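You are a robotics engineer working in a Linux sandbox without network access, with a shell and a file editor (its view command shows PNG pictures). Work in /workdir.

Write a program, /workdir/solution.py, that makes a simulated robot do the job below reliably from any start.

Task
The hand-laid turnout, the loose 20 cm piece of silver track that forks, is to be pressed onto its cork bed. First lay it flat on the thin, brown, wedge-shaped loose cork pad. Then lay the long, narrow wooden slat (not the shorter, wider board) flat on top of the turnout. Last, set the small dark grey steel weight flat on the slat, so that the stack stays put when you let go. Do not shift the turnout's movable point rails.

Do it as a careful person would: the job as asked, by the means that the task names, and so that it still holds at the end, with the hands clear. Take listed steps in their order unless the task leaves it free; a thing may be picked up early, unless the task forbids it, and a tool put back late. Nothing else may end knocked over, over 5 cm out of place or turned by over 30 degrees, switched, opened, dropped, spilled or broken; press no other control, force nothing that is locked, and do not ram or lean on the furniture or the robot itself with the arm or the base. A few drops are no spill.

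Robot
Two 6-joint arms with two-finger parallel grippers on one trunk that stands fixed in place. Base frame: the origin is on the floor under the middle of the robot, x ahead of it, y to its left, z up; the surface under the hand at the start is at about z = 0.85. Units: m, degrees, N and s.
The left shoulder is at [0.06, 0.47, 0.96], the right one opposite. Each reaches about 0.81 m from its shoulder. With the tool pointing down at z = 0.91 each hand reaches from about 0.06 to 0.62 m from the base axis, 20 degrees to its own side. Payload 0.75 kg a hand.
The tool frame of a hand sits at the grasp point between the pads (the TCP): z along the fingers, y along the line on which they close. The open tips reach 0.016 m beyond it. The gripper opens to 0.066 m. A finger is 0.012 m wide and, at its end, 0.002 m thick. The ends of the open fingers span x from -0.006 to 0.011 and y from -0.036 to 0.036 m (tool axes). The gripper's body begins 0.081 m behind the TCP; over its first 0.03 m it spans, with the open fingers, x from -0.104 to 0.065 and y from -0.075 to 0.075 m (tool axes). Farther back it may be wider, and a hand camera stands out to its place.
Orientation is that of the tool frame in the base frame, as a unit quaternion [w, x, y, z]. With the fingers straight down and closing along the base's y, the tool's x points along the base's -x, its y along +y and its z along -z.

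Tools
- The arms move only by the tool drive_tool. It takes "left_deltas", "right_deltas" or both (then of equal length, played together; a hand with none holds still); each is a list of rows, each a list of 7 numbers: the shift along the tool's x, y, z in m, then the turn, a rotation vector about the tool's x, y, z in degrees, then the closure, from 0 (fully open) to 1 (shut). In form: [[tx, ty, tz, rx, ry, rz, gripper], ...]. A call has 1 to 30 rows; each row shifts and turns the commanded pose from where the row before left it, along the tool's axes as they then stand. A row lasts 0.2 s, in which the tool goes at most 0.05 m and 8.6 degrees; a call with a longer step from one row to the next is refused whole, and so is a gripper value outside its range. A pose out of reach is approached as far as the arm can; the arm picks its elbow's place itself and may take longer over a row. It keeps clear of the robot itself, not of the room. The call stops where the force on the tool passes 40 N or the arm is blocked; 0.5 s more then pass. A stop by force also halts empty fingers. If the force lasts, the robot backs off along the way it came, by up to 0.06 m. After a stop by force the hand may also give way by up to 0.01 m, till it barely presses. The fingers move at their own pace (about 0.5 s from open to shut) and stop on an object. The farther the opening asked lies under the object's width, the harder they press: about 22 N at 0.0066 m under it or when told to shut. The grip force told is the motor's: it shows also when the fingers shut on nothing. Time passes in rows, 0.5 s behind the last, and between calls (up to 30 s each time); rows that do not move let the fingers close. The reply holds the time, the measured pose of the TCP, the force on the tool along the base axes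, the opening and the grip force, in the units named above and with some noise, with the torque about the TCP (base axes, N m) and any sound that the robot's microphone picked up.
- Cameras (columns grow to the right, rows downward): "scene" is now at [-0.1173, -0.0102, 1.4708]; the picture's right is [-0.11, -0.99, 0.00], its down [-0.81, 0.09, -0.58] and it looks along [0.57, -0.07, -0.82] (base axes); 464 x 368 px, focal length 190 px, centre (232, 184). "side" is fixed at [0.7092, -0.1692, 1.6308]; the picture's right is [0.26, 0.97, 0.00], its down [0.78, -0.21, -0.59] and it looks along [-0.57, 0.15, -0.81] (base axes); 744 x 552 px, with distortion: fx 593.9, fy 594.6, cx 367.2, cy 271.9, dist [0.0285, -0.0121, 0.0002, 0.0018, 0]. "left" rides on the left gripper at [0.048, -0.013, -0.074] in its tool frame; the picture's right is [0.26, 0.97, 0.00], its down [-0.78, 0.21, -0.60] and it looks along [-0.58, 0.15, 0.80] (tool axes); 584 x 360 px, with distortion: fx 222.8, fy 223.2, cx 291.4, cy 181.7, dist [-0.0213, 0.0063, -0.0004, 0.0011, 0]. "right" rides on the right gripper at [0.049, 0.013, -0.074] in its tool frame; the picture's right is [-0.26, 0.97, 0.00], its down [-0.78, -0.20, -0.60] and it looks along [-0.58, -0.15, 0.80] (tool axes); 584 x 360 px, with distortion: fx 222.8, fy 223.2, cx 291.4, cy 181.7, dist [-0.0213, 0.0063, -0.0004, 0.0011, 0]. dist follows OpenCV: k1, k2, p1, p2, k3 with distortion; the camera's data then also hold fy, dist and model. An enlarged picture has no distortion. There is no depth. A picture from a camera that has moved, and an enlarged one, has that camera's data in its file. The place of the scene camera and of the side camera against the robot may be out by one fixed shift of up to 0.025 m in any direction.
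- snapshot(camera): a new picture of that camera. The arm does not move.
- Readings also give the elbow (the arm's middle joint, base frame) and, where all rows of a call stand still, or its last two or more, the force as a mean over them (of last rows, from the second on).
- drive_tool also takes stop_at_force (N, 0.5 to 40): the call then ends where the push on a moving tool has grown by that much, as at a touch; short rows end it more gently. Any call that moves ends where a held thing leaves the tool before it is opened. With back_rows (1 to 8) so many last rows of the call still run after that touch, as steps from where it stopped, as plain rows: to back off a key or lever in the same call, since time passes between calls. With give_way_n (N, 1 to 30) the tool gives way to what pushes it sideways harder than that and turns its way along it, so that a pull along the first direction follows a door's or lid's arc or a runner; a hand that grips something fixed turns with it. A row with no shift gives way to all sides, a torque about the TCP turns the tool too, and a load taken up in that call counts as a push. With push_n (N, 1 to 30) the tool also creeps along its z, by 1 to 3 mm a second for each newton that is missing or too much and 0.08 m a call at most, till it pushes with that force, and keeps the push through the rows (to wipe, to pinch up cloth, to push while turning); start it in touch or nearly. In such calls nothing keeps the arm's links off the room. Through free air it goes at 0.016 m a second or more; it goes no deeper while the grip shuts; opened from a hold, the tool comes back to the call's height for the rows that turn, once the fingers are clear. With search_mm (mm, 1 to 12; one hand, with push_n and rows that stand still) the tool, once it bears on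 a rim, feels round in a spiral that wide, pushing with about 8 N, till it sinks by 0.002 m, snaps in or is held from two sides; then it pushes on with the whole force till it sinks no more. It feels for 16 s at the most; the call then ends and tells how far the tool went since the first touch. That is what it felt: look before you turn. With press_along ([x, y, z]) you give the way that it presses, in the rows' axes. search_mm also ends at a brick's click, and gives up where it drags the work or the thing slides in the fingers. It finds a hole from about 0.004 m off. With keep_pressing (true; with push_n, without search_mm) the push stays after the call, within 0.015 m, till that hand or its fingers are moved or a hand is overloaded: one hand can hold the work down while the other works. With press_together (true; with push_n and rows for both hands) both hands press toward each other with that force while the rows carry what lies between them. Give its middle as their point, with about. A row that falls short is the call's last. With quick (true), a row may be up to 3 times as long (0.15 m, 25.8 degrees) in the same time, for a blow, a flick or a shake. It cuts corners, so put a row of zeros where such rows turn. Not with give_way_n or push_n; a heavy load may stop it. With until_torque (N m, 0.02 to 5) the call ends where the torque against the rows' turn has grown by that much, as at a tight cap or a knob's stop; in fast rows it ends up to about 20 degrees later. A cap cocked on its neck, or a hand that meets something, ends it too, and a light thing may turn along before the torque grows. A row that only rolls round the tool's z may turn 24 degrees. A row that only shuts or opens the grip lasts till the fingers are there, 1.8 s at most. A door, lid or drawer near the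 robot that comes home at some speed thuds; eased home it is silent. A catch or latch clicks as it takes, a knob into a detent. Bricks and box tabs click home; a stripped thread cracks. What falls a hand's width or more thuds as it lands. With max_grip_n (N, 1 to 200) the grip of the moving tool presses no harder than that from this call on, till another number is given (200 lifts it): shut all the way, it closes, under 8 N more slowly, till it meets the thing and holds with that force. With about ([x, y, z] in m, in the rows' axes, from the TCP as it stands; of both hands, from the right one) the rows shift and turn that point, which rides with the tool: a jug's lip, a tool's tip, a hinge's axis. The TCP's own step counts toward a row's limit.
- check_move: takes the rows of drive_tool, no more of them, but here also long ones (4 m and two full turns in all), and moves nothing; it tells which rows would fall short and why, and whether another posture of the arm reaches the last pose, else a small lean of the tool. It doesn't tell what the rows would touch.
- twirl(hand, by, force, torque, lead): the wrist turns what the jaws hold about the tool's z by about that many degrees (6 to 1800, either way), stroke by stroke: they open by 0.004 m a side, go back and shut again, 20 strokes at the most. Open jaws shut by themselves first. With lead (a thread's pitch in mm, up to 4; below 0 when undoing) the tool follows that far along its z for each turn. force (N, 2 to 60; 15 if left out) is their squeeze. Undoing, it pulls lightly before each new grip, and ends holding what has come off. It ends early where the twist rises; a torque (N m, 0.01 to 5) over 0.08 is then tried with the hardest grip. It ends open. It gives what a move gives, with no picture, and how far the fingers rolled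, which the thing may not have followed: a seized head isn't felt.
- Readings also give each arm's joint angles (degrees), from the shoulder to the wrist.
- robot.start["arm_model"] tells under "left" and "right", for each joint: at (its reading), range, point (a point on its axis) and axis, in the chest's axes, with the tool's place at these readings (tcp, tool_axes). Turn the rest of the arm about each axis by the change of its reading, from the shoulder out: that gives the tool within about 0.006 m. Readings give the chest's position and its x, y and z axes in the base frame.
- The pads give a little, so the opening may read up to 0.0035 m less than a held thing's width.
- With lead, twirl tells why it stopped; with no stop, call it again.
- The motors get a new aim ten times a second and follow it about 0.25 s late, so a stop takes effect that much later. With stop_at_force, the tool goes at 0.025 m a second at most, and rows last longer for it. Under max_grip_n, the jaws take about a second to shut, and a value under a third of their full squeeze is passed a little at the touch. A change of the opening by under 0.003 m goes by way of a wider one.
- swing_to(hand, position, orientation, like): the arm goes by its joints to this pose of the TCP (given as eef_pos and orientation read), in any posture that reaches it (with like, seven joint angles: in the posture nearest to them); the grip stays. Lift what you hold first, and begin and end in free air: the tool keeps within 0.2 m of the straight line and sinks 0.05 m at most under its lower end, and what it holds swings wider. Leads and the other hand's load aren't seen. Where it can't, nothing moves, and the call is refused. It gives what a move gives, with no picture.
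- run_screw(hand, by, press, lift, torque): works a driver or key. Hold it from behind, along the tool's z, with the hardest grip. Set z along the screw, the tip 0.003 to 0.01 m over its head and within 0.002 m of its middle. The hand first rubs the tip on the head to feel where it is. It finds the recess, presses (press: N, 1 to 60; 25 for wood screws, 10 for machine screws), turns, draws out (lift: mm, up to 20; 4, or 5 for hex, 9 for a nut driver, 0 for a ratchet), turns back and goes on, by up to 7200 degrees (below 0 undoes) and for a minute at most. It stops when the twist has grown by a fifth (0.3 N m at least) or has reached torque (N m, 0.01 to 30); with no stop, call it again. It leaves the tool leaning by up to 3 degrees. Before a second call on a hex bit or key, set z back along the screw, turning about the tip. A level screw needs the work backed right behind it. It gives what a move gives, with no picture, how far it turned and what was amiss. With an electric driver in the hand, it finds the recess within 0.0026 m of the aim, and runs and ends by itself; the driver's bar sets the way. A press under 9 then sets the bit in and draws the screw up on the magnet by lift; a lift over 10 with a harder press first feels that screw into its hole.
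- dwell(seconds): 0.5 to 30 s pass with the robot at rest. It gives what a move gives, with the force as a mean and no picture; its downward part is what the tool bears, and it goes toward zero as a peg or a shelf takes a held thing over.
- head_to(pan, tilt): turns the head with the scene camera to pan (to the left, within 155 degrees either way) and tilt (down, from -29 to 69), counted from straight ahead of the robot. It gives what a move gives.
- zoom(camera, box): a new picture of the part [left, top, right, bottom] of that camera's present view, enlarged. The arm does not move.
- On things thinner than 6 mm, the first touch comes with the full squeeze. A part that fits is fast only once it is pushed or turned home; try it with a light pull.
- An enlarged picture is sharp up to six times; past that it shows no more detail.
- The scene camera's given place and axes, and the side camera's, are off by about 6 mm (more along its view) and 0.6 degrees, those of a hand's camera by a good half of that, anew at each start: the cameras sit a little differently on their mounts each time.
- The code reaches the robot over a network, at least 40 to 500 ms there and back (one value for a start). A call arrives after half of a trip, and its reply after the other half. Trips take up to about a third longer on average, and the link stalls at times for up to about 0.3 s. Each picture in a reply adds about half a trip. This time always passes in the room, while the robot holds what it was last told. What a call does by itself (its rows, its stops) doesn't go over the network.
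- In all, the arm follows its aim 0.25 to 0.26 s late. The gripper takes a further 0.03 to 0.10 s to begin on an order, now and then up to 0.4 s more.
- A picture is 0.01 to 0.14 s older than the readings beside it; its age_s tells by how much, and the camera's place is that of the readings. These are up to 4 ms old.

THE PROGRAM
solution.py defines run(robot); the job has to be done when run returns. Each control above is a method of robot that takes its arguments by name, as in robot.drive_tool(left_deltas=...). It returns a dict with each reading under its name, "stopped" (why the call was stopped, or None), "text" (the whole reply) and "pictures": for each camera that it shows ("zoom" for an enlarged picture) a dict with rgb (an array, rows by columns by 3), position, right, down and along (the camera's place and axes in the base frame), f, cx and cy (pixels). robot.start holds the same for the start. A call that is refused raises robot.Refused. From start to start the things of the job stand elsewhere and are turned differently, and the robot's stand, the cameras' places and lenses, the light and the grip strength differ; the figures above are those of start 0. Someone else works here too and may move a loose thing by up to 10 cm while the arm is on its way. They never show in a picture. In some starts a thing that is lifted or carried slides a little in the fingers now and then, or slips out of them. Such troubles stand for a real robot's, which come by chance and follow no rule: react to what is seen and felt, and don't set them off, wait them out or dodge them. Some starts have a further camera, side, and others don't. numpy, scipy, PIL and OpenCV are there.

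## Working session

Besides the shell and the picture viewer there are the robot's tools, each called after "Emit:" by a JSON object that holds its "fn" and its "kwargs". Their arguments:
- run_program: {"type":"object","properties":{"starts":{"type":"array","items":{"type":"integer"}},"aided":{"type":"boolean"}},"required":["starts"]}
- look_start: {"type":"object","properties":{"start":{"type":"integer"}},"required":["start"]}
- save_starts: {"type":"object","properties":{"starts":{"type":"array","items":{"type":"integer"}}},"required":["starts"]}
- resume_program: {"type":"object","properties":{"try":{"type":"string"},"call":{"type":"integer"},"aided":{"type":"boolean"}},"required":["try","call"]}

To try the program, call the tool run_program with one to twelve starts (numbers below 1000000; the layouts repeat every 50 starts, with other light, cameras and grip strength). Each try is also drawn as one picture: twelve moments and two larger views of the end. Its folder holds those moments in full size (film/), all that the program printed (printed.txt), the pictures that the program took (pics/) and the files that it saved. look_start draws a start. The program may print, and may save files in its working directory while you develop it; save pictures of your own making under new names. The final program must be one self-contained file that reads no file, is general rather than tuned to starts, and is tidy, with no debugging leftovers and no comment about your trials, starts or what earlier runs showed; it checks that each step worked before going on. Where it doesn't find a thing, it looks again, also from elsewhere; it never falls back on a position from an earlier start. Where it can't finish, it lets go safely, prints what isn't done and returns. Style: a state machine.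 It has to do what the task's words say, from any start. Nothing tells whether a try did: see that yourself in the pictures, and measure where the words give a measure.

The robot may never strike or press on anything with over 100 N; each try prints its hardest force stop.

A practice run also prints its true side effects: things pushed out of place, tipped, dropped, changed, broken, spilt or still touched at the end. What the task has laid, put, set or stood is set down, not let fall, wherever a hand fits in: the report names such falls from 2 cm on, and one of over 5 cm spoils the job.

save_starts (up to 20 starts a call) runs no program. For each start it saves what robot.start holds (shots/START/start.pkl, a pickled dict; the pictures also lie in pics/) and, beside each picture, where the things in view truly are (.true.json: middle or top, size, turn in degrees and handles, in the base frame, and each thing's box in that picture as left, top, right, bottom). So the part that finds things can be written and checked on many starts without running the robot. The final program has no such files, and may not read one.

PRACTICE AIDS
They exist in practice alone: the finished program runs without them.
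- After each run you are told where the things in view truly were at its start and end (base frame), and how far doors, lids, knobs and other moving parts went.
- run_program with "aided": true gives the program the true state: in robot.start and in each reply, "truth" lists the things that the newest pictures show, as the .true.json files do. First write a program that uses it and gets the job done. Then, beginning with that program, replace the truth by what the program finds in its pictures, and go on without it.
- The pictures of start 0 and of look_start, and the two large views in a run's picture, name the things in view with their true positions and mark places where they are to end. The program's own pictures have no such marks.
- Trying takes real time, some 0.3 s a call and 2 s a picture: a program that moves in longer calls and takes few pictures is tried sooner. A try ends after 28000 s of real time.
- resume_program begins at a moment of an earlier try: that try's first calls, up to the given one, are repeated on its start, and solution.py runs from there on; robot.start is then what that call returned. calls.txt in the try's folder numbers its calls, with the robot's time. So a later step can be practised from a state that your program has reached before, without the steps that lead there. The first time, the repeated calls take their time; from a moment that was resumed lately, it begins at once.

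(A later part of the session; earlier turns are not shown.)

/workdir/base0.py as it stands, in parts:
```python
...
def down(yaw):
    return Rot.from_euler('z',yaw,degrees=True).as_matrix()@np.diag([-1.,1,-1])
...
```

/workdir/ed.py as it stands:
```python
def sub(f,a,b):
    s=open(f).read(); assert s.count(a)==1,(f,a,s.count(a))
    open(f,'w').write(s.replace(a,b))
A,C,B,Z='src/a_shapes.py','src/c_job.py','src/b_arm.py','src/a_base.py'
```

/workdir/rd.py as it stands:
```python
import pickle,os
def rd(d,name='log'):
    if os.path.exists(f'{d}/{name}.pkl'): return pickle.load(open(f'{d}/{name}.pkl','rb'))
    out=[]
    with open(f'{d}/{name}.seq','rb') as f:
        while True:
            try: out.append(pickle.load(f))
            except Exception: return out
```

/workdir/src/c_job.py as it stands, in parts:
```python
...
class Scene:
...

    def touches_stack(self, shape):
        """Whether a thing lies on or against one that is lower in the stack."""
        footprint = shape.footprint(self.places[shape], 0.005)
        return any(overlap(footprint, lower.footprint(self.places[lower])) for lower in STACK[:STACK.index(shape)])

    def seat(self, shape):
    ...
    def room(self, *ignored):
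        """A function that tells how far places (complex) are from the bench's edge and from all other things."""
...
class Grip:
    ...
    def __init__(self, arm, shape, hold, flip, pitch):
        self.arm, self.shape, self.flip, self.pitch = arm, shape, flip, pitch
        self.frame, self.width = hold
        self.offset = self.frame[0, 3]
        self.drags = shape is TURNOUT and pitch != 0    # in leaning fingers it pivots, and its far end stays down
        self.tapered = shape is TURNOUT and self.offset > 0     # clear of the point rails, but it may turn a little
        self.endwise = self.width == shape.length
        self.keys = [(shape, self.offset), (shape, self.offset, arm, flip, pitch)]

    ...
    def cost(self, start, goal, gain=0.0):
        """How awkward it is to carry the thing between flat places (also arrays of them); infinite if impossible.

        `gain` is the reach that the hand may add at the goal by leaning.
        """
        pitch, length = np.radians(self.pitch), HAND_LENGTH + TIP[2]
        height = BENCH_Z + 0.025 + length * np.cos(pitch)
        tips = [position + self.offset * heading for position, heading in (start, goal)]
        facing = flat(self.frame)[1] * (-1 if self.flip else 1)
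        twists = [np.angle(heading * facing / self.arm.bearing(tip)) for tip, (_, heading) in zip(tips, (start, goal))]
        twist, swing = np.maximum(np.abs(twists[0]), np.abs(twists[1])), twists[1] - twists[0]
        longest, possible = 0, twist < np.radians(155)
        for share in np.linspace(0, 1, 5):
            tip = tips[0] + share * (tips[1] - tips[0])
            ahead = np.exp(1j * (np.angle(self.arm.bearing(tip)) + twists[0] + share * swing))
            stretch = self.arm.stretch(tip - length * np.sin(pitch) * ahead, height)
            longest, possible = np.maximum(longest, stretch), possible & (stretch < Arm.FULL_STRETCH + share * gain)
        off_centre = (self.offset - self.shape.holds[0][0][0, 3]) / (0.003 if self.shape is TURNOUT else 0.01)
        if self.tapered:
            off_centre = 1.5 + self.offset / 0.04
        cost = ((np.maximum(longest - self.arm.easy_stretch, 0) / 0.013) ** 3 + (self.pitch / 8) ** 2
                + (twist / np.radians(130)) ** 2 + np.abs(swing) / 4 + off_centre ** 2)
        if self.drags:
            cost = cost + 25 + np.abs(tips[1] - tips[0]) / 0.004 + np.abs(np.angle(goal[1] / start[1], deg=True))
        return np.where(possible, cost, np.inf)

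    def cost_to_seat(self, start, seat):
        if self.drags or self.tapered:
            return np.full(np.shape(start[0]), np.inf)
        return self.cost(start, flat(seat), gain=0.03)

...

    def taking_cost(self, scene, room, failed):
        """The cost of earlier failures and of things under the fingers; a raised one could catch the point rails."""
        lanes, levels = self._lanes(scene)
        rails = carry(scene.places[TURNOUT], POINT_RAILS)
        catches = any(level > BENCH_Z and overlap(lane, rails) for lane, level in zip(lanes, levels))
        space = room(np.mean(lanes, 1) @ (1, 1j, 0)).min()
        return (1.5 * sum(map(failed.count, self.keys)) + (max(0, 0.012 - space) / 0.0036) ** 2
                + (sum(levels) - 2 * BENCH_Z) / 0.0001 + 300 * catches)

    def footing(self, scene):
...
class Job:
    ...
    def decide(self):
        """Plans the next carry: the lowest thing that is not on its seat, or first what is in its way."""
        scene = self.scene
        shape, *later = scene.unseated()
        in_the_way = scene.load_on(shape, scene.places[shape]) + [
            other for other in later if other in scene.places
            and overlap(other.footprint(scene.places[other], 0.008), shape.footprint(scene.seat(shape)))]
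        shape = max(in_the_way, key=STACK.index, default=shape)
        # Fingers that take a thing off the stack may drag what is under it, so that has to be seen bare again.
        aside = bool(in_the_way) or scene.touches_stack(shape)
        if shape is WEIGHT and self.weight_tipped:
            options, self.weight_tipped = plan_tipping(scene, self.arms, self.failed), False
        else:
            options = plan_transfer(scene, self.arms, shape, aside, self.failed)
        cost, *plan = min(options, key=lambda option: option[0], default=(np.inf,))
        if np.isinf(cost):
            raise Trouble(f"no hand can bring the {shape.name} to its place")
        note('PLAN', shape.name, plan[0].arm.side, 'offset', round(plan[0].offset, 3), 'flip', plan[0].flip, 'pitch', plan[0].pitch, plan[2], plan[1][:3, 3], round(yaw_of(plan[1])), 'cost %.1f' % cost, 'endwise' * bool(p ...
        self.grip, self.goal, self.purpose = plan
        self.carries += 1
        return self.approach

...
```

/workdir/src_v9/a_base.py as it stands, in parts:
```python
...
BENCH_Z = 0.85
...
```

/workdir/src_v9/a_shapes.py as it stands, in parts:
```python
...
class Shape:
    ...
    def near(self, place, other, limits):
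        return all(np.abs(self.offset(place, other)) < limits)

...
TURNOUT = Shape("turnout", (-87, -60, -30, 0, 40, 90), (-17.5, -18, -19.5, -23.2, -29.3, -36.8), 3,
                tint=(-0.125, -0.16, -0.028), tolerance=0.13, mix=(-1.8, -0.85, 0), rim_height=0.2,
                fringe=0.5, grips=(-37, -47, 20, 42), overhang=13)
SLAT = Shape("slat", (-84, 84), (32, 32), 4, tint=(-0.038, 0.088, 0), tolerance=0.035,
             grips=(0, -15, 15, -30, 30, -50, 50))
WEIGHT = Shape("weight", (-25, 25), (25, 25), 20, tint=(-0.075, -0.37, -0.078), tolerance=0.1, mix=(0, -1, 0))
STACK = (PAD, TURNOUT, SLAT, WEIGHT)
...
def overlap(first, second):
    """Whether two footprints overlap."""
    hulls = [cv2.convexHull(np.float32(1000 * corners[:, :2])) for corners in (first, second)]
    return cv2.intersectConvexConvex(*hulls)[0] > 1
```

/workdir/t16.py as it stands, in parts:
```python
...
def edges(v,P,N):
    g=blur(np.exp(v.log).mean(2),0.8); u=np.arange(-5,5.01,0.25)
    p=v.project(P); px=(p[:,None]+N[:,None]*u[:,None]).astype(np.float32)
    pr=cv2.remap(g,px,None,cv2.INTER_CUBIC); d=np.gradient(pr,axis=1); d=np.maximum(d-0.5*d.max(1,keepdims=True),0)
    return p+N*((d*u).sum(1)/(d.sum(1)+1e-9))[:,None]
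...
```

Emit:
{"fn": "run_program", "kwargs": {"starts": [78,59,72,79,66,64], "aided": true}}

```text
start 78: the program ran to its end; ended at 1037 s after 630 calls; force stops 0; side effects: none; picture: runs/024_start78/film.png
truly, at the start (base frame, m): hand-laid turnout middle [0.359, -0.01, 0.851], turned -90.0 degrees; cork turnout pad middle [0.413, -0.151, 0.851], turned 157.0 degrees; wooden slat middle [0.51, 0.086, 0.852], turned -81.0 degrees; steel gluing weight middle [0.294, 0.045, 0.86], turned 25.0 degrees; point blades middle [0.326, -0.002, 0.852], turned to 0.0 degrees (shut 0.0, open 1.0); throw bar middle [0.273, 0.001, 0.851], slid to 0.0 (shut 0.0, open 0.002); basswood tie board middle [0.522, -0.33, 0.851], turned -90.0 degrees; tie stub middle [0.585, 0.124, 0.851], turned -40.0 degrees; sanding block middle [0.535, 0.325, 0.865], turned -86.0 degrees; glue spreader middle [0.61, 0.13, 0.852], turned -90.0 degrees; scrap of sandpaper middle [0.62, 0.076, 0.852]; art brush middle [0.39, -0.485, 0.855], turned -2.0 degrees; needle file middle [0.629, -0.039, 0.851], turned -55.0 degrees; track cleaning block middle [0.615, 0.33, 0.859], turned -82.0 degrees; tie stain jar lid middle [0.39, -0.56, 0.895], turned -90.0 degrees; tie stain jar middle [0.39, -0.56, 0.874], turned -90.0 degrees
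truly, at the end (base frame, m): hand-laid turnout middle [0.415, -0.142, 0.854], turned 77.0 degrees; cork turnout pad middle [0.413, -0.155, 0.851], turned 161.0 degrees; wooden slat middle [0.442, -0.125, 0.852], turned -19.0 degrees; steel gluing weight middle [0.294, 0.045, 0.86], turned 25.0 degrees; tie stain jar lid middle [0.39, -0.56, 0.895], turned -90.0 degrees; art brush middle [0.39, -0.485, 0.855], turned -2.0 degrees; tie stain jar middle [0.39, -0.56, 0.874], turned -90.0 degrees; teaspoon middle [0.29, -0.6, 0.857], turned -85.0 degrees; basswood tie board middle [0.522, -0.33, 0.851], turned -90.0 degrees; sanding block middle [0.535, 0.325, 0.865], turned -86.0 degrees; point blades middle [0.446, -0.157, 0.855], turned to 0.5 degrees (shut 0.0, open 1.0); throw bar middle [0.496, -0.172, 0.854], slid to 0.0007 (shut 0.0, open 0.002); tumbler middle [0.49, -0.6, 0.896], turned -90.0 degrees; pencil middle [0.515, 0.55, 0.854], turned -87.0 degrees; paper cup middle [0.39, -0.69, 0.906], turned -90.0 degrees; offcut of ties middle [0.565, 0.51, 0.851], turned -75.0 degrees
truly, parts that move: point blades turns from 0 (shut) to 1 (open) degrees: 0 at the start, 0 to 0.5 on the way, 0.5 at the end; throw bar slides from 0 (shut) to 2 (open) mm: 0 at the start, 0 to 0.7 on the way, 0.7 at the end; nippers handle turns from 0 (shut) to 56 (open) degrees: -0 at the start, -0 to -0 on the way, -0 at the end
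approach: the slat is not where it was
grasp: the slat has slipped out
grasp: the turnout has slipped out
grasp: the turnout is not properly between the fingers
transport: right arm: stopped in row 4 (right hand): the held thing left the tool; the commanded pose is now the measured one
grasp: the slat is not properly between the fingers
grasp: the slat is not properly between the fingers
grasp: the slat is not properly between the fingers
grasp: the slat is not properly between the fingers
grasp: the slat is not properly between the fingers
grasp: the slat is not properly between the fingers
grasp: the slat is not properly between the fingers
grasp: the slat is not properly between the fingers
grasp: the slat is not properly between the fingers
grasp: the slat is not properly between the fingers
grasp: the slat is not properly between the fingers
grasp: the slat is not properly between the fingers
Not done: the turnout is not seen lying on the cork pad.
Not done: the slat is not seen lying on the turnout.
Not done: the weight is not seen lying on the slat.

start 59: the program ran to its end; ended at 618 s after 370 calls; force stops 0; side effects: none; picture: runs/024_start59/film.png
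truly, at the start (base frame, m): hand-laid turnout middle [0.359, -0.06, 0.851], turned -90.0 degrees; cork turnout pad middle [0.437, -0.16, 0.851], turned 76.0 degrees; wooden slat middle [0.427, 0.237, 0.852], turned -102.0 degrees; steel gluing weight middle [0.3, 0.151, 0.86], turned 91.0 degrees; point blades middle [0.326, -0.052, 0.852], turned to 0.0 degrees (shut 0.0, open 1.0); sanding block middle [0.535, 0.275, 0.865], turned -86.0 degrees; needle file middle [0.629, -0.089, 0.851], turned -55.0 degrees; dried glue flake middle [0.626, -0.116, 0.85], turned -90.0 degrees; tie stub middle [0.585, 0.074, 0.851], turned -40.0 degrees; scrap of sandpaper middle [0.62, 0.026, 0.852]; glue spreader middle [0.61, 0.08, 0.852], turned -90.0 degrees; basswood tie board middle [0.522, -0.38, 0.851], turned -90.0 degrees; track cleaning block middle [0.615, 0.28, 0.859], turned -82.0 degrees; white styrene chip middle [0.712, -0.053, 0.851], turned -90.0 degrees; black plastic chip middle [0.727, -0.098, 0.851], turned -90.0 degrees; spool of solder middle [0.598, 0.38, 0.866], turned -90.0 degrees
truly, at the end (base frame, m): hand-laid turnout middle [0.455, -0.159, 0.854], turned -8.0 degrees; cork turnout pad middle [0.444, -0.158, 0.851], turned 75.0 degrees; wooden slat middle [0.449, -0.16, 0.858], turned -101.0 degrees; steel gluing weight middle [0.447, -0.161, 0.87], turned 79.0 degrees; art brush middle [0.39, -0.535, 0.855], turned -2.0 degrees; tie stain jar lid middle [0.39, -0.61, 0.895], turned -90.0 degrees; point blades middle [0.442, -0.191, 0.855], turned to 0.3 degrees (shut 0.0, open 1.0); tie stain jar middle [0.39, -0.61, 0.874], turned -90.0 degrees; basswood tie board middle [0.522, -0.38, 0.851], turned -90.0 degrees; sanding block middle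 [0.535, 0.275, 0.865], turned -86.0 degrees; pencil middle [0.515, 0.5, 0.854], turned -87.0 degrees; teaspoon middle [0.29, -0.65, 0.857], turned -85.0 degrees; spool of solder middle [0.598, 0.38, 0.866], turned -90.0 degrees; tumbler middle [0.49, -0.65, 0.896], turned -90.0 degrees; paper cup middle [0.39, -0.74, 0.906], turned -90.0 degrees; track cleaning block middle [0.615, 0.28, 0.859], turned -82.0 degrees
truly, parts that move: point blades turns from 0 (shut) to 1 (open) degrees: 0 at the start, 0 to 0.3 on the way, 0.3 at the end; throw bar slides from 0 (shut) to 2 (open) mm: 0 at the start, 0 to 0.4 on the way, 0.4 at the end; nippers handle turns from 0 (shut) to 56 (open) degrees: -0 at the start, -0 to -0 on the way, -0 at the end
transport: right arm: stopped in row 2 (right hand): the held thing left the tool; the commanded pose is now the measured one
grasp: right arm: stopped in row 6 (right hand): the held thing left the tool; the commanded pose is now the measured one
grasp: the turnout is not properly between the fingers
Done: turnout on the cork pad, slat on the turnout, weight on the slat.

start 72: the program ran to its end; ended at 1315 s after 484 calls; force stops 0; side effects: cork pad was pushed out of place; picture: runs/024_start72/film.png
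truly, at the start (base frame, m): hand-laid turnout middle [0.309, 0.04, 0.851], turned -90.0 degrees; cork turnout pad middle [0.27, -0.063, 0.851], turned -134.0 degrees; wooden slat middle [0.352, 0.28, 0.852], turned 81.0 degrees; steel gluing weight middle [0.386, 0.107, 0.86], turned -16.0 degrees; point blades middle [0.276, 0.048, 0.852], turned to 0.0 degrees (shut 0.0, open 1.0); sanding block middle [0.485, 0.375, 0.865], turned -86.0 degrees; throw bar middle [0.223, 0.052, 0.851], slid to 0.0 (shut 0.0, open 0.002); track cleaning block middle [0.565, 0.38, 0.859], turned -82.0 degrees; spool of solder middle [0.548, 0.48, 0.866], turned -90.0 degrees; glue spreader middle [0.56, 0.18, 0.852], turned -90.0 degrees; pencil middle [0.465, 0.6, 0.854], turned -87.0 degrees; needle file middle [0.579, 0.012, 0.851], turned -55.0 degrees; basswood tie board middle [0.472, -0.28, 0.851], turned -90.0 degrees; scrap of sandpaper middle [0.57, 0.126, 0.852]; nippers handle middle [0.674, 0.22, 0.857], turned to -0.0 degrees (shut 0.0, open 56.0); strip of plastic ties middle [0.733, 0.205, 0.851], turned -87.0 degrees
truly, at the end (base frame, m): hand-laid turnout middle [0.405, -0.139, 0.854], turned 105.0 degrees; cork turnout pad middle [0.412, -0.154, 0.851], turned -155.0 degrees; wooden slat middle [0.409, -0.15, 0.858], turned 29.0 degrees; steel gluing weight middle [0.386, 0.107, 0.86], turned -16.0 degrees; tie stain jar lid middle [0.34, -0.51, 0.895], turned -90.0 degrees; art brush middle [0.34, -0.435, 0.855], turned -2.0 degrees; tie stain jar middle [0.34, -0.51, 0.874], turned -90.0 degrees; teaspoon middle [0.24, -0.55, 0.857], turned -85.0 degrees; sanding block middle [0.485, 0.375, 0.865], turned -86.0 degrees; basswood tie board middle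 [0.472, -0.28, 0.851], turned -90.0 degrees; tumbler middle [0.44, -0.55, 0.896], turned -90.0 degrees; paper cup middle [0.34, -0.64, 0.906], turned -90.0 degrees; point blades middle [0.439, -0.138, 0.855], turned to 0.0 degrees (shut 0.0, open 1.0); sponge middle [0.54, -0.48, 0.866]; track cleaning block middle [0.565, 0.38, 0.859], turned -82.0 degrees; spool of solder middle [0.548, 0.48, 0.866], turned -90.0 degrees
truly, parts that move: point blades turns from 0 (shut) to 1 (open) degrees: 0 at the start, 0 to 0 on the way, 0 at the end; throw bar slides from 0 (shut) to 2 (open) mm: 0 at the start, 0 to 0 on the way, 0 at the end; nippers handle turns from 0 (shut) to 56 (open) degrees: -0 at the start, -0 to -0 on the way, -0 at the end
look_around: not found: cork pad, turnout
look_around: not found: cork pad, turnout
look_around: not found: cork pad, turnout
look_around: not found: cork pad, turnout
look_around: not found: cork pad, turnout
look_around: not found: cork pad, turnout
look_around: not found: cork pad, turnout
look_around: not found: cork pad
look_around: not found: cork pad
look_around: not found: cork pad
look_around: not found: cork pad
look_around: not found: cork pad
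look_around: not found: cork pad
look_around: not found: cork pad
look_around: not found: cork pad
look_around: not found: cork pad
look_around: not found: cork pad
Not done: the turnout is not seen lying on the cork pad.
Not done: the slat is not seen lying on the turnout.
Not done: the weight is not seen lying on the slat.

start 79: the program ran to its end; ended at 461 s after 302 calls; force stops 0; side effects: none; picture: runs/024_start79/film.png
truly, at the start (base frame, m): hand-laid turnout middle [0.309, -0.06, 0.851], turned -90.0 degrees; cork turnout pad middle [0.241, -0.129, 0.851], turned -14.0 degrees; wooden slat middle [0.442, 0.059, 0.852], turned 57.0 degrees; steel gluing weight middle [0.333, 0.057, 0.86], turned -40.0 degrees; point blades middle [0.276, -0.052, 0.852], turned to 0.0 degrees (shut 0.0, open 1.0); throw bar middle [0.223, -0.049, 0.851], slid to 0.0 (shut 0.0, open 0.002); basswood tie board middle [0.472, -0.38, 0.851], turned -90.0 degrees; needle file middle [0.579, -0.089, 0.851], turned -55.0 degrees; sanding block middle [0.485, 0.275, 0.865], turned -86.0 degrees; glue spreader middle [0.56, 0.08, 0.852], turned -90.0 degrees; scrap of sandpaper middle [0.57, 0.026, 0.852]; black plastic chip middle [0.677, -0.098, 0.851], turned -90.0 degrees; art brush middle [0.34, -0.535, 0.855], turned -2.0 degrees; yellow foam shim middle [0.671, -0.041, 0.851], turned -90.0 degrees; track cleaning block middle [0.565, 0.28, 0.859], turned -82.0 degrees; tie stain jar lid middle [0.34, -0.61, 0.895], turned -90.0 degrees
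truly, at the end (base frame, m): hand-laid turnout middle [0.242, -0.135, 0.854], turned -97.0 degrees; cork turnout pad middle [0.243, -0.125, 0.851], turned -13.0 degrees; wooden slat middle [0.24, -0.128, 0.858], turned -9.0 degrees; steel gluing weight middle [0.24, -0.128, 0.87], turned -9.0 degrees; art brush middle [0.34, -0.535, 0.855], turned -2.0 degrees; tie stain jar lid middle [0.34, -0.61, 0.895], turned -90.0 degrees; basswood tie board middle [0.472, -0.38, 0.851], turned -90.0 degrees; sanding block middle [0.485, 0.275, 0.865], turned -86.0 degrees; tie stain jar middle [0.34, -0.61, 0.874], turned -90.0 degrees; pencil middle [0.465, 0.5, 0.854], turned -87.0 degrees; point blades middle [0.21, -0.123, 0.855], turned to 0.1 degrees (shut 0.0, open 1.0); throw bar middle [0.158, -0.114, 0.854], slid to 0.0001 (shut 0.0, open 0.002); offcut of ties middle [0.515, 0.46, 0.851], turned -75.0 degrees; spool of solder middle [0.548, 0.38, 0.866], turned -90.0 degrees; offcut of ties middle [0.53, 0.495, 0.851], turned -35.0 degrees; teaspoon middle [0.24, -0.65, 0.857], turned -85.0 degrees
truly, parts that move: point blades turns from 0 (shut) to 1 (open) degrees: 0 at the start, 0 to 0.1 on the way, 0.1 at the end; throw bar slides from 0 (shut) to 2 (open) mm: 0 at the start, 0 to 0.1 on the way, 0.1 at the end; nippers handle turns from 0 (shut) to 56 (open) degrees: -0 at the start, -0 to -0 on the way, -0 at the end
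grasp: right arm: stopped in row 5 (right hand): the held thing left the tool; the commanded pose is now the measured one
grasp: the turnout is not properly between the fingers
Done: turnout on the cork pad, slat on the turnout, weight on the slat.

start 66: the program ran to its end; ended at 564 s after 310 calls; force stops 0; side effects: none; picture: runs/024_start66/film.png
truly, at the start (base frame, m): hand-laid turnout middle [0.409, 0.04, 0.851], turned -90.0 degrees; cork turnout pad middle [0.366, -0.172, 0.851], turned 40.0 degrees; wooden slat middle [0.462, 0.261, 0.852], turned -163.0 degrees; steel gluing weight middle [0.486, 0.162, 0.86], turned -79.0 degrees; point blades middle [0.376, 0.048, 0.852], turned to 0.0 degrees (shut 0.0, open 1.0); throw bar middle [0.323, 0.051, 0.851], slid to 0.0 (shut 0.0, open 0.002); tie stub middle [0.635, 0.174, 0.851], turned -40.0 degrees; sanding block middle [0.585, 0.375, 0.865], turned -86.0 degrees; glue spreader middle [0.66, 0.18, 0.852], turned -90.0 degrees; scrap of sandpaper middle [0.67, 0.126, 0.852]; track cleaning block middle [0.665, 0.38, 0.859], turned -82.0 degrees; needle file middle [0.679, 0.011, 0.851], turned -55.0 degrees; basswood tie board middle [0.572, -0.28, 0.851], turned -90.0 degrees; nippers handle middle [0.774, 0.22, 0.857], turned to -0.0 degrees (shut 0.0, open 56.0); spool of solder middle [0.648, 0.48, 0.866], turned -90.0 degrees; art brush middle [0.44, -0.435, 0.855], turned -2.0 degrees
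truly, at the end (base frame, m): hand-laid turnout middle [0.375, -0.18, 0.854], turned -41.0 degrees; cork turnout pad middle [0.367, -0.172, 0.851], turned 42.0 degrees; wooden slat middle [0.367, -0.177, 0.858], turned 46.0 degrees; steel gluing weight middle [0.369, -0.176, 0.87], turned -134.0 degrees; throw bar middle [0.31, -0.237, 0.854], slid to 0.0 (shut 0.0, open 0.002); tie stain jar lid middle [0.44, -0.51, 0.895], turned -90.0 degrees; point blades middle [0.347, -0.199, 0.855], turned to 0.0 degrees (shut 0.0, open 1.0); art brush middle [0.44, -0.435, 0.855], turned -2.0 degrees; tie stain jar middle [0.44, -0.51, 0.874], turned -90.0 degrees; teaspoon middle [0.34, -0.55, 0.857], turned -85.0 degrees; paper cup middle [0.44, -0.64, 0.906], turned -90.0 degrees; tumbler middle [0.54, -0.55, 0.896], turned -90.0 degrees; basswood tie board middle [0.572, -0.28, 0.851], turned -90.0 degrees; sanding block middle [0.585, 0.375, 0.865], turned -86.0 degrees
truly, parts that move: point blades turns from 0 (shut) to 1 (open) degrees: 0 at the start, 0 to 1.3 on the way, 0 at the end; throw bar slides from 0 (shut) to 2 (open) mm: 0 at the start, 0 to 1.9 on the way, 0 at the end; nippers handle turns from 0 (shut) to 56 (open) degrees: -0 at the start, -0 to -0 on the way, -0 at the end
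approach: the turnout is not where it was
Done: turnout on the cork pad, slat on the turnout, weight on the slat.

start 64: the program ran to its end; ended at 783 s after 517 calls; force stops 0; side effects: none; picture: runs/024_start64/film.png
truly, at the start (base frame, m): hand-laid turnout middle [0.309, -0.01, 0.851], turned -90.0 degrees; cork turnout pad middle [0.346, -0.197, 0.851], turned 81.0 degrees; wooden slat middle [0.399, 0.184, 0.852], turned 26.0 degrees; steel gluing weight middle [0.24, 0.153, 0.86], turned 171.0 degrees; point blades middle [0.276, -0.002, 0.852], turned to 0.0 degrees (shut 0.0, open 1.0); throw bar middle [0.223, 0.001, 0.851], slid to 0.0 (shut 0.0, open 0.002); tie stub middle [0.535, 0.124, 0.851], turned -40.0 degrees; sanding block middle [0.485, 0.325, 0.865], turned -86.0 degrees; glue spreader middle [0.56, 0.13, 0.852], turned -90.0 degrees; scrap of sandpaper middle [0.57, 0.076, 0.852]; track cleaning block middle [0.565, 0.33, 0.859], turned -82.0 degrees; needle file middle [0.579, -0.039, 0.851], turned -55.0 degrees; basswood tie board middle [0.472, -0.33, 0.851], turned -90.0 degrees; nippers handle middle [0.674, 0.17, 0.857], turned to -0.0 degrees (shut 0.0, open 56.0); spool of solder middle [0.548, 0.43, 0.866], turned -90.0 degrees; yellow foam shim middle [0.671, 0.009, 0.851], turned -90.0 degrees
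truly, at the end (base frame, m): hand-laid turnout middle [0.35, -0.197, 0.854], turned -2.0 degrees; cork turnout pad middle [0.34, -0.196, 0.851], turned 81.0 degrees; wooden slat middle [0.345, -0.196, 0.858], turned -95.0 degrees; steel gluing weight middle [0.345, -0.194, 0.87], turned 85.0 degrees; throw bar middle [0.336, -0.282, 0.854], slid to 0.0 (shut 0.0, open 0.002); tie stain jar lid middle [0.34, -0.56, 0.895], turned -90.0 degrees; art brush middle [0.34, -0.485, 0.855], turned -2.0 degrees; point blades middle [0.341, -0.23, 0.855], turned to 0.0 degrees (shut 0.0, open 1.0); tie stain jar middle [0.34, -0.56, 0.874], turned -90.0 degrees; basswood tie board middle [0.472, -0.33, 0.851], turned -90.0 degrees; sanding block middle [0.485, 0.325, 0.865], turned -86.0 degrees; teaspoon middle [0.24, -0.6, 0.857], turned -85.0 degrees; tumbler middle [0.44, -0.6, 0.896], turned -90.0 degrees; pencil middle [0.465, 0.55, 0.854], turned -87.0 degrees; spool of solder middle [0.548, 0.43, 0.866], turned -90.0 degrees; paper cup middle [0.34, -0.69, 0.906], turned -90.0 degrees
truly, parts that move: point blades turns from 0 (shut) to 1 (open) degrees: 0 at the start, 0 to 1.3 on the way, 0 at the end; throw bar slides from 0 (shut) to 2 (open) mm: 0 at the start, 0 to 2 on the way, 0 at the end; nippers handle turns from 0 (shut) to 56 (open) degrees: -0 at the start, -0 to -0 on the way, -0 at the end
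grasp: right arm: stopped in row 6 (right hand): the held thing left the tool; the commanded pose is now the measured one
transport: right arm: stopped in row 4 (right hand): the held thing left the tool; the commanded pose is now the measured one
grasp: the turnout is not properly between the fingers
Done: turnout on the cork pad, slat on the turnout, weight on the slat.
```

```bash
cd /workdir; cat > t72.py <<'E'
# plans, troubles and truth changes in one list
import sys,re,numpy as np
from rd import rd
d='runs/'+sys.argv[1]; a,b=(int(sys.argv[2]),int(sys.argv[3])) if len(sys.argv)>3 else (0,9999)
ev=[(int(l.split()[0]),1,' '.join(l.split()[2:])[:150]) for l in open(d+'/trace.txt') if re.search('PLAN|TROUBLE|INJECT|sticks out [1-9]|footing',l)]
last={}
NM={'hand-laid turnout':'T','cork turnout pad':'P','wooden slat':'S','steel gluing weight':'W'}
for i,(n,k,o) in enumerate(rd(d)):
    s=''
    for t in o.get('truth') or []:
        if t['name'] in NM:
            v=np.array([*(1e3*np.array(t['centre'])),t.get('yaw',0),t.get('tilt',0)]); key=NM[t['name']]
            if key not in last or np.abs(v-last[key]).max()>2.5: s+=' %s(%.0f %.0f %.0f y%.0f t%.0f)'%(key,*v); last[key]=v
        if t['name']=='point blades' and t.get('now') is not None and abs(t['now']-last.get('b',0))>0.09: s+=' BLADES %.1f'%t['now']; last['b']=t['now']
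    if s: ev.append((i,0,'     '+s))
for e in sorted(ev):
    if a<=e[0]<=b: print(e[0],e[2])
E
python3 t72.py 024_start72 | head -60
```

```text
0       T(309 40 851 y-90 t90) P(270 -63 851 y-134 t0) S(352 280 852 y81 t0) W(386 107 860 y-16 t0)
8 PLAN turnout left offset -0.037 flip 0 pitch 0 seat [ 0.28 -0.06 0.85] -129 cost 1.4
14 footing [ 0. 0. -0.] [0. 0.]
23       T(309 42 872 y-90 t87)
25       T(303 -45 875 y144 t87)
27       T(258 -52 875 y127 t87)
28       T(258 -52 864 y127 t87)
30       T(258 -51 859 y127 t87)
31       T(258 -51 855 y127 t89)
36 PLAN slat left offset 0.0 flip 180 pitch 8 seat [ 0.28 -0.06 0.86] 51 cost 2.1
41 footing [0. 0. 0.] [0. 0.]
55       S(354 279 877 y81 t0)
57       S(242 -8 874 y50 t0)
59       S(265 -59 877 y50 t0)
60       S(266 -59 867 y51 t0)
62       S(266 -59 863 y51 t0)
64       S(266 -60 860 y50 t0)
65 INJECT over
70 PLAN slat right offset 0.03 flip 0 pitch 0 spot [ 0.42 -0.15 0.85] 30 cost 86.4
70 sticks out 1669
70 sticks out 1669
70 sticks out 1669
75 footing [0. 0. 0.] [3. 3.]
94       T(260 -52 876 y125 t90) P(271 -64 873 y-135 t0) S(268 -61 880 y49 t0)
96       T(406 -140 882 y105 t90) P(412 -155 879 y-155 t0) S(410 -151 885 y29 t0)
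97       T(406 -140 866 y105 t90) P(412 -155 863 y-155 t0) S(410 -151 869 y29 t0)
99       T(405 -139 859 y105 t90) P(411 -154 856 y-155 t0) S(409 -151 863 y29 t0)
100       T(405 -139 856 y105 t90) P(411 -154 853 y-155 t0) S(409 -150 860 y29 t0)
128 TROUBLE not found: cork pad, turnout
150 TROUBLE not found: cork pad, turnout
172 TROUBLE not found: cork pad, turnout
194 TROUBLE not found: cork pad, turnout
216 TROUBLE not found: cork pad, turnout
238 TROUBLE not found: cork pad, turnout
260 TROUBLE not found: cork pad, turnout
282 TROUBLE not found: cork pad
304 TROUBLE not found: cork pad
326 TROUBLE not found: cork pad
348 TROUBLE not found: cork pad
370 TROUBLE not found: cork pad
392 TROUBLE not found: cork pad
414 TROUBLE not found: cork pad
436 TROUBLE not found: cork pad
458 TROUBLE not found: cork pad
480 TROUBLE not found: cork pad
```

```bash
cd /workdir; python3 t72.py 024_start78 130 480 | head -90
```

```text
131 footing [-5.71 0. -0. ] [0. 3.]
145       T(409 -143 856 y86 t92) S(414 -149 861 y-19 t13)
147       S(409 -145 875 y-19 t84)
147 TROUBLE the slat has slipped out
148       S(418 -126 856 y-33 t175)
152 PLAN slat right offset 0.05 flip 180 pitch 0 spot [ 0.4 -0.07 0.85] 165 cost 74.8
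157 footing [ 5.71 -0. -0. ] [3. 0.]
175       S(419 -124 880 y-34 t175)
177       S(399 -61 883 y-15 t179)
178       S(397 -61 866 y-14 t179)
180       S(397 -61 860 y-15 t179)
182       S(397 -60 854 y-15 t179)
188 PLAN turnout right offset 0.042 flip 180 pitch 0 spot [ 0.4 -0.23 0.85] 165 cost 56.1
193 footing [-6.07 0.13 -0. ] [0. 3.]
203       T(410 -136 862 y83 t90)
203 TROUBLE the turnout has slipped out
204       T(410 -135 854 y82 t90)
208 PLAN turnout right offset 0.02 flip 180 pitch 0 spot [ 0.37 -0.21 0.85] 165 cost 83.5
213 footing [0. 0. 0.] [3. 3.]
224       T(411 -134 854 y85 t90) P(416 -145 851 y159 t0)
225       T(379 -129 857 y83 t89) BLADES 0.5
225 TROUBLE the turnout is not properly between the fingers
226       T(379 -129 854 y83 t90)
230 PLAN turnout right offset 0.042 flip 0 pitch 0 spot [ 0.36 -0.2 0.85] 165 cost 17.0
235 footing [0. 0. 0.] [0. 0.]
250       T(379 -128 878 y82 t90)
252       T(371 -189 881 y78 t90)
253       T(372 -190 869 y78 t90)
255       T(370 -189 864 y78 t89)
257       T(371 -189 860 y78 t88)
260       T(371 -189 851 y78 t90)
264 PLAN turnout right offset -0.037 flip 180 pitch 0 seat [ 0.41 -0.15 0.85] 162 cost 0.2
269 footing [ 0. 0. -0.] [0. 0.]
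279       T(370 -189 873 y78 t87)
281       T(379 -177 873 y76 t87)
283       T(418 -137 875 y76 t87)
284       T(418 -136 864 y76 t86)
286       T(418 -135 858 y76 t87)
288       T(418 -134 855 y76 t89)
293 PLAN slat right offset 0.0 flip 0 pitch 0 seat [ 0.41 -0.15 0.86] 162 cost 2.4
298 footing [0. 0. 0.] [0. 0.]
315       S(398 -60 877 y-14 t180)
317       S(453 -101 871 y-17 t179)
319       S(447 -112 852 y-22 t180)
319 TROUBLE right arm: stopped in row 4 (right hand): the held thing left the tool; the commanded pose is now the measured one
324 PLAN slat right offset -0.015 flip 180 pitch 0 spot [ 0.38 -0.25 0.85] 150 cost 81.9
330 footing [ 9.93 -0. 0. ] [6. 0.]
346 TROUBLE the slat is not properly between the fingers
351 PLAN slat right offset 0.03 flip 180 pitch 0 spot [ 0.35 -0.21 0.85] 165 cost 88.6
357 footing [9.93 0. 0. ] [6. 0.]
373 TROUBLE the slat is not properly between the fingers
378 PLAN slat right offset 0.03 flip 0 pitch 0 spot [ 0.38 -0.24 0.85] 150 cost 90.6
383 footing [9.93 0. 0. ] [6. 0.]
397 TROUBLE the slat is not properly between the fingers
402 PLAN slat right offset 0.03 flip 180 pitch -8 spot [ 0.35 -0.21 0.85] 165 cost 92.6
407 footing [ 9.93 -0. 0. ] [6. 0.]
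421 TROUBLE the slat is not properly between the fingers
426 PLAN slat right offset 0.03 flip 180 pitch 8 spot [ 0.35 -0.21 0.85] 165 cost 94.1
431 footing [ 9.93 -0. 0. ] [6. 0.]
448 TROUBLE the slat is not properly between the fingers
453 PLAN slat right offset 0.03 flip 0 pitch -8 spot [ 0.38 -0.25 0.85] 150 cost 96.1
458 footing [ 9.93 -0. 0. ] [6. 0.]
475 TROUBLE the slat is not properly between the fingers
480 PLAN slat right offset 0.03 flip 0 pitch 8 spot [ 0.38 -0.25 0.85] 150 cost 97.6
```

```bash
cd /workdir; for k in 59 66 64 79; do echo == $k; python3 t72.py 024_start$k > /tmp/o.txt; n=$(grep -n "INJECT over" /tmp/o.txt | cut -d: -f1); tail -n +$n /tmp/o.txt | awk '/PLAN weight/{exit} {print}' | grep -v "sticks" | awk '/PLAN turnout .* seat/{exit} {print}' | awk '/PLAN|TROUBLE|footing|BLADES|P\(/{print;n=0;next} n<2{print;n++}' | cut -c1-130; done
```

```text
== 59
96 INJECT over
97       S(441 -161 858 y-101 t0)
101 PLAN slat right offset -0.05 flip 0 pitch 0 spot [ 0.36 -0.25 0.85] 75 cost 74.4
106 footing [-5.71 0. -0. ] [0. 3.]
111       BLADES 0.0
120       T(444 -156 857 y5 t94) S(439 -159 862 y-101 t16) BLADES 0.2
122       T(443 -155 854 y4 t90) S(438 -159 886 y-100 t16)
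124       S(356 -233 905 y-105 t22)
137 PLAN turnout right offset 0.02 flip 0 pitch 0 spot [ 0.32 -0.03 0.85] 105 cost 53.4
142 footing [-6.66 0.15 0. ] [0. 3.]
152       T(442 -155 878 y4 t91)
154       T(446 -154 854 y3 t90) BLADES 0.3
154 TROUBLE right arm: stopped in row 2 (right hand): the held thing left the tool; the commanded pose is now the measured one
159 PLAN turnout right offset 0.042 flip 0 pitch 0 spot [ 0.31 -0.03 0.85] 105 cost 56.0
164 footing [-6.07 0.13 -0. ] [0. 3.]
180       T(451 -155 854 y0 t90) BLADES 0.0
180 TROUBLE right arm: stopped in row 6 (right hand): the held thing left the tool; the commanded pose is now the measured one
185 PLAN turnout right offset 0.02 flip 180 pitch 0 spot [ 0.34 -0.03 0.85] 105 cost 85.9
191 footing [0. 0. 0.] [3. 3.]
198       T(449 -149 854 y0 t90) P(440 -158 851 y74 t0)
199       T(450 -131 855 y-2 t90) BLADES 0.3
199 TROUBLE the turnout is not properly between the fingers
200       P(444 -158 851 y75 t0)
204 PLAN turnout right offset 0.042 flip 180 pitch 0 spot [ 0.31 -0.03 0.85] 105 cost 19.3
209 footing [0. 0. 0.] [0. 0.]
221       T(452 -131 877 y-2 t90)
223       T(313 -17 881 y18 t90)
== 66
104 INJECT over
105       S(369 -175 858 y43 t0)
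109 PLAN slat right offset 0.05 flip 180 pitch 0 spot [ 0.47 -0.24 0.85] -150 cost 70.2
114 footing [-5.71 -0. 0. ] [0. 3.]
130       T(377 -185 859 y-57 t93) S(372 -176 861 y44 t11) BLADES 1.3
131       BLADES 0.0
132       T(378 -186 854 y-58 t90) S(372 -177 884 y44 t11)
134       S(467 -232 903 y30 t17)
147 PLAN turnout right offset 0.02 flip 0 pitch 0 spot [ 0.34 -0.03 0.85] 90 cost 53.9
152 footing [ 6.66 -0.15 0. ] [3. 0.]
169       T(379 -188 877 y-61 t90)
171       T(338 -30 880 y1 t90)
== 64
96 INJECT over
97       S(351 -196 858 y-95 t0)
101 PLAN slat right offset 0.05 flip 180 pitch 0 spot [0.3 0.01 0.85] -75 cost 71.1
106 footing [-5.71 0. -0. ] [0. 3.]
108       T(352 -193 856 y16 t93) S(351 -197 860 y-94 t7)
109       S(352 -197 861 y-94 t10) BLADES 0.2
111       BLADES 0.0
112       P(345 -197 855 y81 t10) BLADES 0.8
113       BLADES 0.3
114       S(355 -196 860 y-96 t10) BLADES 1.1
115       P(344 -196 851 y80 t0)
116       P(345 -196 855 y80 t9) BLADES 1.3
117       P(344 -196 851 y80 t0) BLADES 0.9
118       P(344 -196 855 y80 t9) BLADES 1.3
119       P(343 -196 851 y80 t0) BLADES 1.2
120       T(348 -191 857 y17 t94) P(340 -196 851 y81 t0) BLADES 0.1
121       BLADES -0.0
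122       T(347 -191 854 y17 t90) S(355 -194 883 y-95 t10)
124       S(306 15 902 y-74 t5)
139 PLAN turnout right offset 0.02 flip 0 pitch 0 spot [ 0.43 -0.09 0.85] 105 cost 53.6
144 footing [-6.66 0.15 -0. ] [0. 3.]
162       T(350 -190 854 y23 t90) BLADES 0.1
162 TROUBLE right arm: stopped in row 6 (right hand): the held thing left the tool; the commanded pose is now the measured one
167 PLAN turnout right offset 0.042 flip 0 pitch 0 spot [ 0.46 -0.19 0.85] 60 cost 56.2
172 footing [-6.07 0.13 0. ] [0. 3.]
188       T(348 -191 876 y25 t91)
190       T(360 -192 854 y12 t90) BLADES 0.0
190 TROUBLE right arm: stopped in row 4 (right hand): the held thing left the tool; the commanded pose is now the measured one
195 PLAN turnout right offset 0.02 flip 180 pitch 0 spot [ 0.43 -0.09 0.85] 105 cost 85.9
200 footing [ 0. 0. -0.] [3. 3.]
212       T(357 -191 854 y14 t90)
213       T(349 -143 854 y13 t90) P(343 -195 851 y81 t0) S(304 24 852 y-76 t0)
213 TROUBLE the turnout is not properly between the fingers
214       P(340 -196 851 y81 t0)
218 PLAN slat left offset 0.0 flip 180 pitch 0 spot [0.24 0.03 0.85] 90 cost 8.3
225 footing [0. 0. 0.] [0. 0.]
240       T(347 -141 866 y12 t98) S(306 27 876 y-77 t0)
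242       T(302 -138 869 y35 t98) S(245 24 882 y-91 t0)
256 PLAN slat left offset 0.0 flip 180 pitch 0 spot [0.3 0.01 0.85] 105 cost 8.2
261 footing [0. 0. 0.] [0. 0.]
270       T(304 -139 867 y34 t97) S(247 26 876 y-91 t0)
272       T(351 -161 867 y13 t99) S(306 12 879 y-76 t0)
285 PLAN slat left offset 0.0 flip 180 pitch 0 spot [0.25 0.03 0.85] 105 cost 8.3
290 footing [0. 0. 0.] [0. 0.]
306       T(351 -160 865 y13 t97) S(305 13 875 y-75 t0)
308       T(328 -144 868 y26 t99) S(259 26 882 y-75 t0)
320 PLAN slat right offset 0.0 flip 0 pitch 0 spot [ 0.41 -0.06 0.85] 90 cost 8.3
325 footing [0. 0. 0.] [0. 0.]
337       S(262 27 852 y-76 t0)
339       S(259 29 876 y-76 t0)
352 PLAN turnout right offset 0.042 flip 180 pitch 0 spot [ 0.3 -0.01 0.85] 120 cost 17.3
357 footing [0. 0. 0.] [0. 0.]
370       T(327 -145 854 y29 t89)
372       T(328 -144 879 y29 t89)
== 79
68 INJECT over
69       S(238 -132 858 y-10 t0)
73 PLAN slat right offset -0.05 flip 0 pitch 0 spot [ 0.32 -0.07 0.85] -15 cost 101.5
78 footing [0. 0. 0.] [3. 3.]
90       T(236 -148 854 y-110 t90)
92       S(239 -133 881 y-8 t0)
107 PLAN turnout right offset 0.02 flip 0 pitch 0 spot [ 0.32 -0.24 0.85] -30 cost 53.9
115 footing [ 6.66 -0.15 -0. ] [3. 0.]
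125       T(243 -130 854 y-109 t90)
125 TROUBLE right arm: stopped in row 5 (right hand): the held thing left the tool; the commanded pose is now the measured one
130 PLAN turnout right offset 0.02 flip 180 pitch 0 spot [0.31 0. 0.85] -15 cost 85.7
135 footing [0. 0. 0.] [3. 3.]
140       P(243 -126 851 y-13 t0)
144       T(281 -144 854 y-109 t90) BLADES 0.1
144 TROUBLE the turnout is not properly between the fingers
149 PLAN turnout right offset 0.042 flip 0 pitch 0 spot [ 0.34 -0.24 0.85] -30 cost 15.2
154 footing [ 0. 0. -0.] [0. 0.]
165       T(280 -146 878 y-111 t90)
167       T(333 -246 880 y-119 t90)
```

```bash
cd /workdir; cp -r src src_v10; python3 - <<'E'
from ed import *
sub(A,"grips=(-37, -47, 20, 42)","grips=(-37, -47, 20, 42, 72, 82, -65)")
sub(C,'''    def touches_stack(self, shape):
        """Whether a thing lies on or against one that is lower in the stack."""
        footprint = shape.footprint(self.places[shape], 0.005)
        return any(overlap(footprint, lower.footprint(self.places[lower])) for lower in STACK[:STACK.index(shape)])
''','''    def under(self, shape, margin):
        """The things lower in the stack that a thing, widened by a margin, lies over."""
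        footprint = shape.footprint(self.places[shape], margin)
        return [lower for lower in STACK[:STACK.index(shape)] if overlap(footprint, lower.footprint(self.places[lower]))]

    def slat_on_top(self):
        """Whether the slat lies level on what is under it, its middle well within that thing's edges."""
        return any(lower.near(self.places[lower], self.places[SLAT], (0.4 * lower.length, 0.3 * lower.width, np.inf))
                   for lower in self.under(SLAT, 0)[-1:])
''')
sub(C,"scene.touches_stack(shape)","bool(scene.under(shape, 0.005))")
sub(C,'''        self.drags = shape is TURNOUT and pitch != 0    # in leaning fingers it pivots, and its far end stays down
        self.tapered = shape is TURNOUT and self.offset > 0     # clear of the point rails, but it may turn a little
''','''        # Held near an end or in leaning fingers, the turnout pivots; held where it tapers, it may turn a little.
        self.drags = shape is TURNOUT and (pitch != 0 or abs(self.offset) > 0.06)
        self.unsteady = self.drags or shape is TURNOUT and self.offset > 0
''')
sub(C,'''        if self.tapered:
            off_centre = 1.5 + self.offset / 0.04
''','''        if self.unsteady:
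            off_centre = min(abs(off_centre), 1.5 + abs(self.offset) / 0.04)
''')
sub(C,"cost = cost + 25 + np.abs(tips[1]","cost = cost + (25 if self.pitch else 0) + np.abs(tips[1]")
sub(C,"        if self.drags or self.tapered:\n","        if self.unsteady:\n")
sub(C,'''        space = room(np.mean(lanes, 1) @ (1, 1j, 0)).min()
        return (1.5 * sum(map(failed.count, self.keys)) + (max(0, 0.012 - space) / 0.0036) ** 2
                + (sum(levels) - 2 * BENCH_Z) / 0.0001 + 300 * catches)
''','''        cost = 1.5 * sum(map(failed.count, self.keys))
        if self.hovers(scene):
            return cost + 8 * catches
        space = room(np.mean(lanes, 1) @ (1, 1j, 0)).min()
        return cost + (max(0, 0.012 - space) / 0.0036) ** 2 + (sum(levels) - 2 * BENCH_Z) / 0.00005 + 300 * catches
''')
sub(C,'''    def taking_cost(self''','''    def hovers(self, scene):
        """Whether the fingertips take the thing without touching down."""
        return self.shape is WEIGHT or self.shape is SLAT and scene.slat_on_top()

    def taking_cost(self''')
E
grep -n "hovers\|def footing" src/c_job.py
```

```text
232:    def hovers(self, scene):
242:        if self.hovers(scene):
247:    def footing(self, scene):
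```

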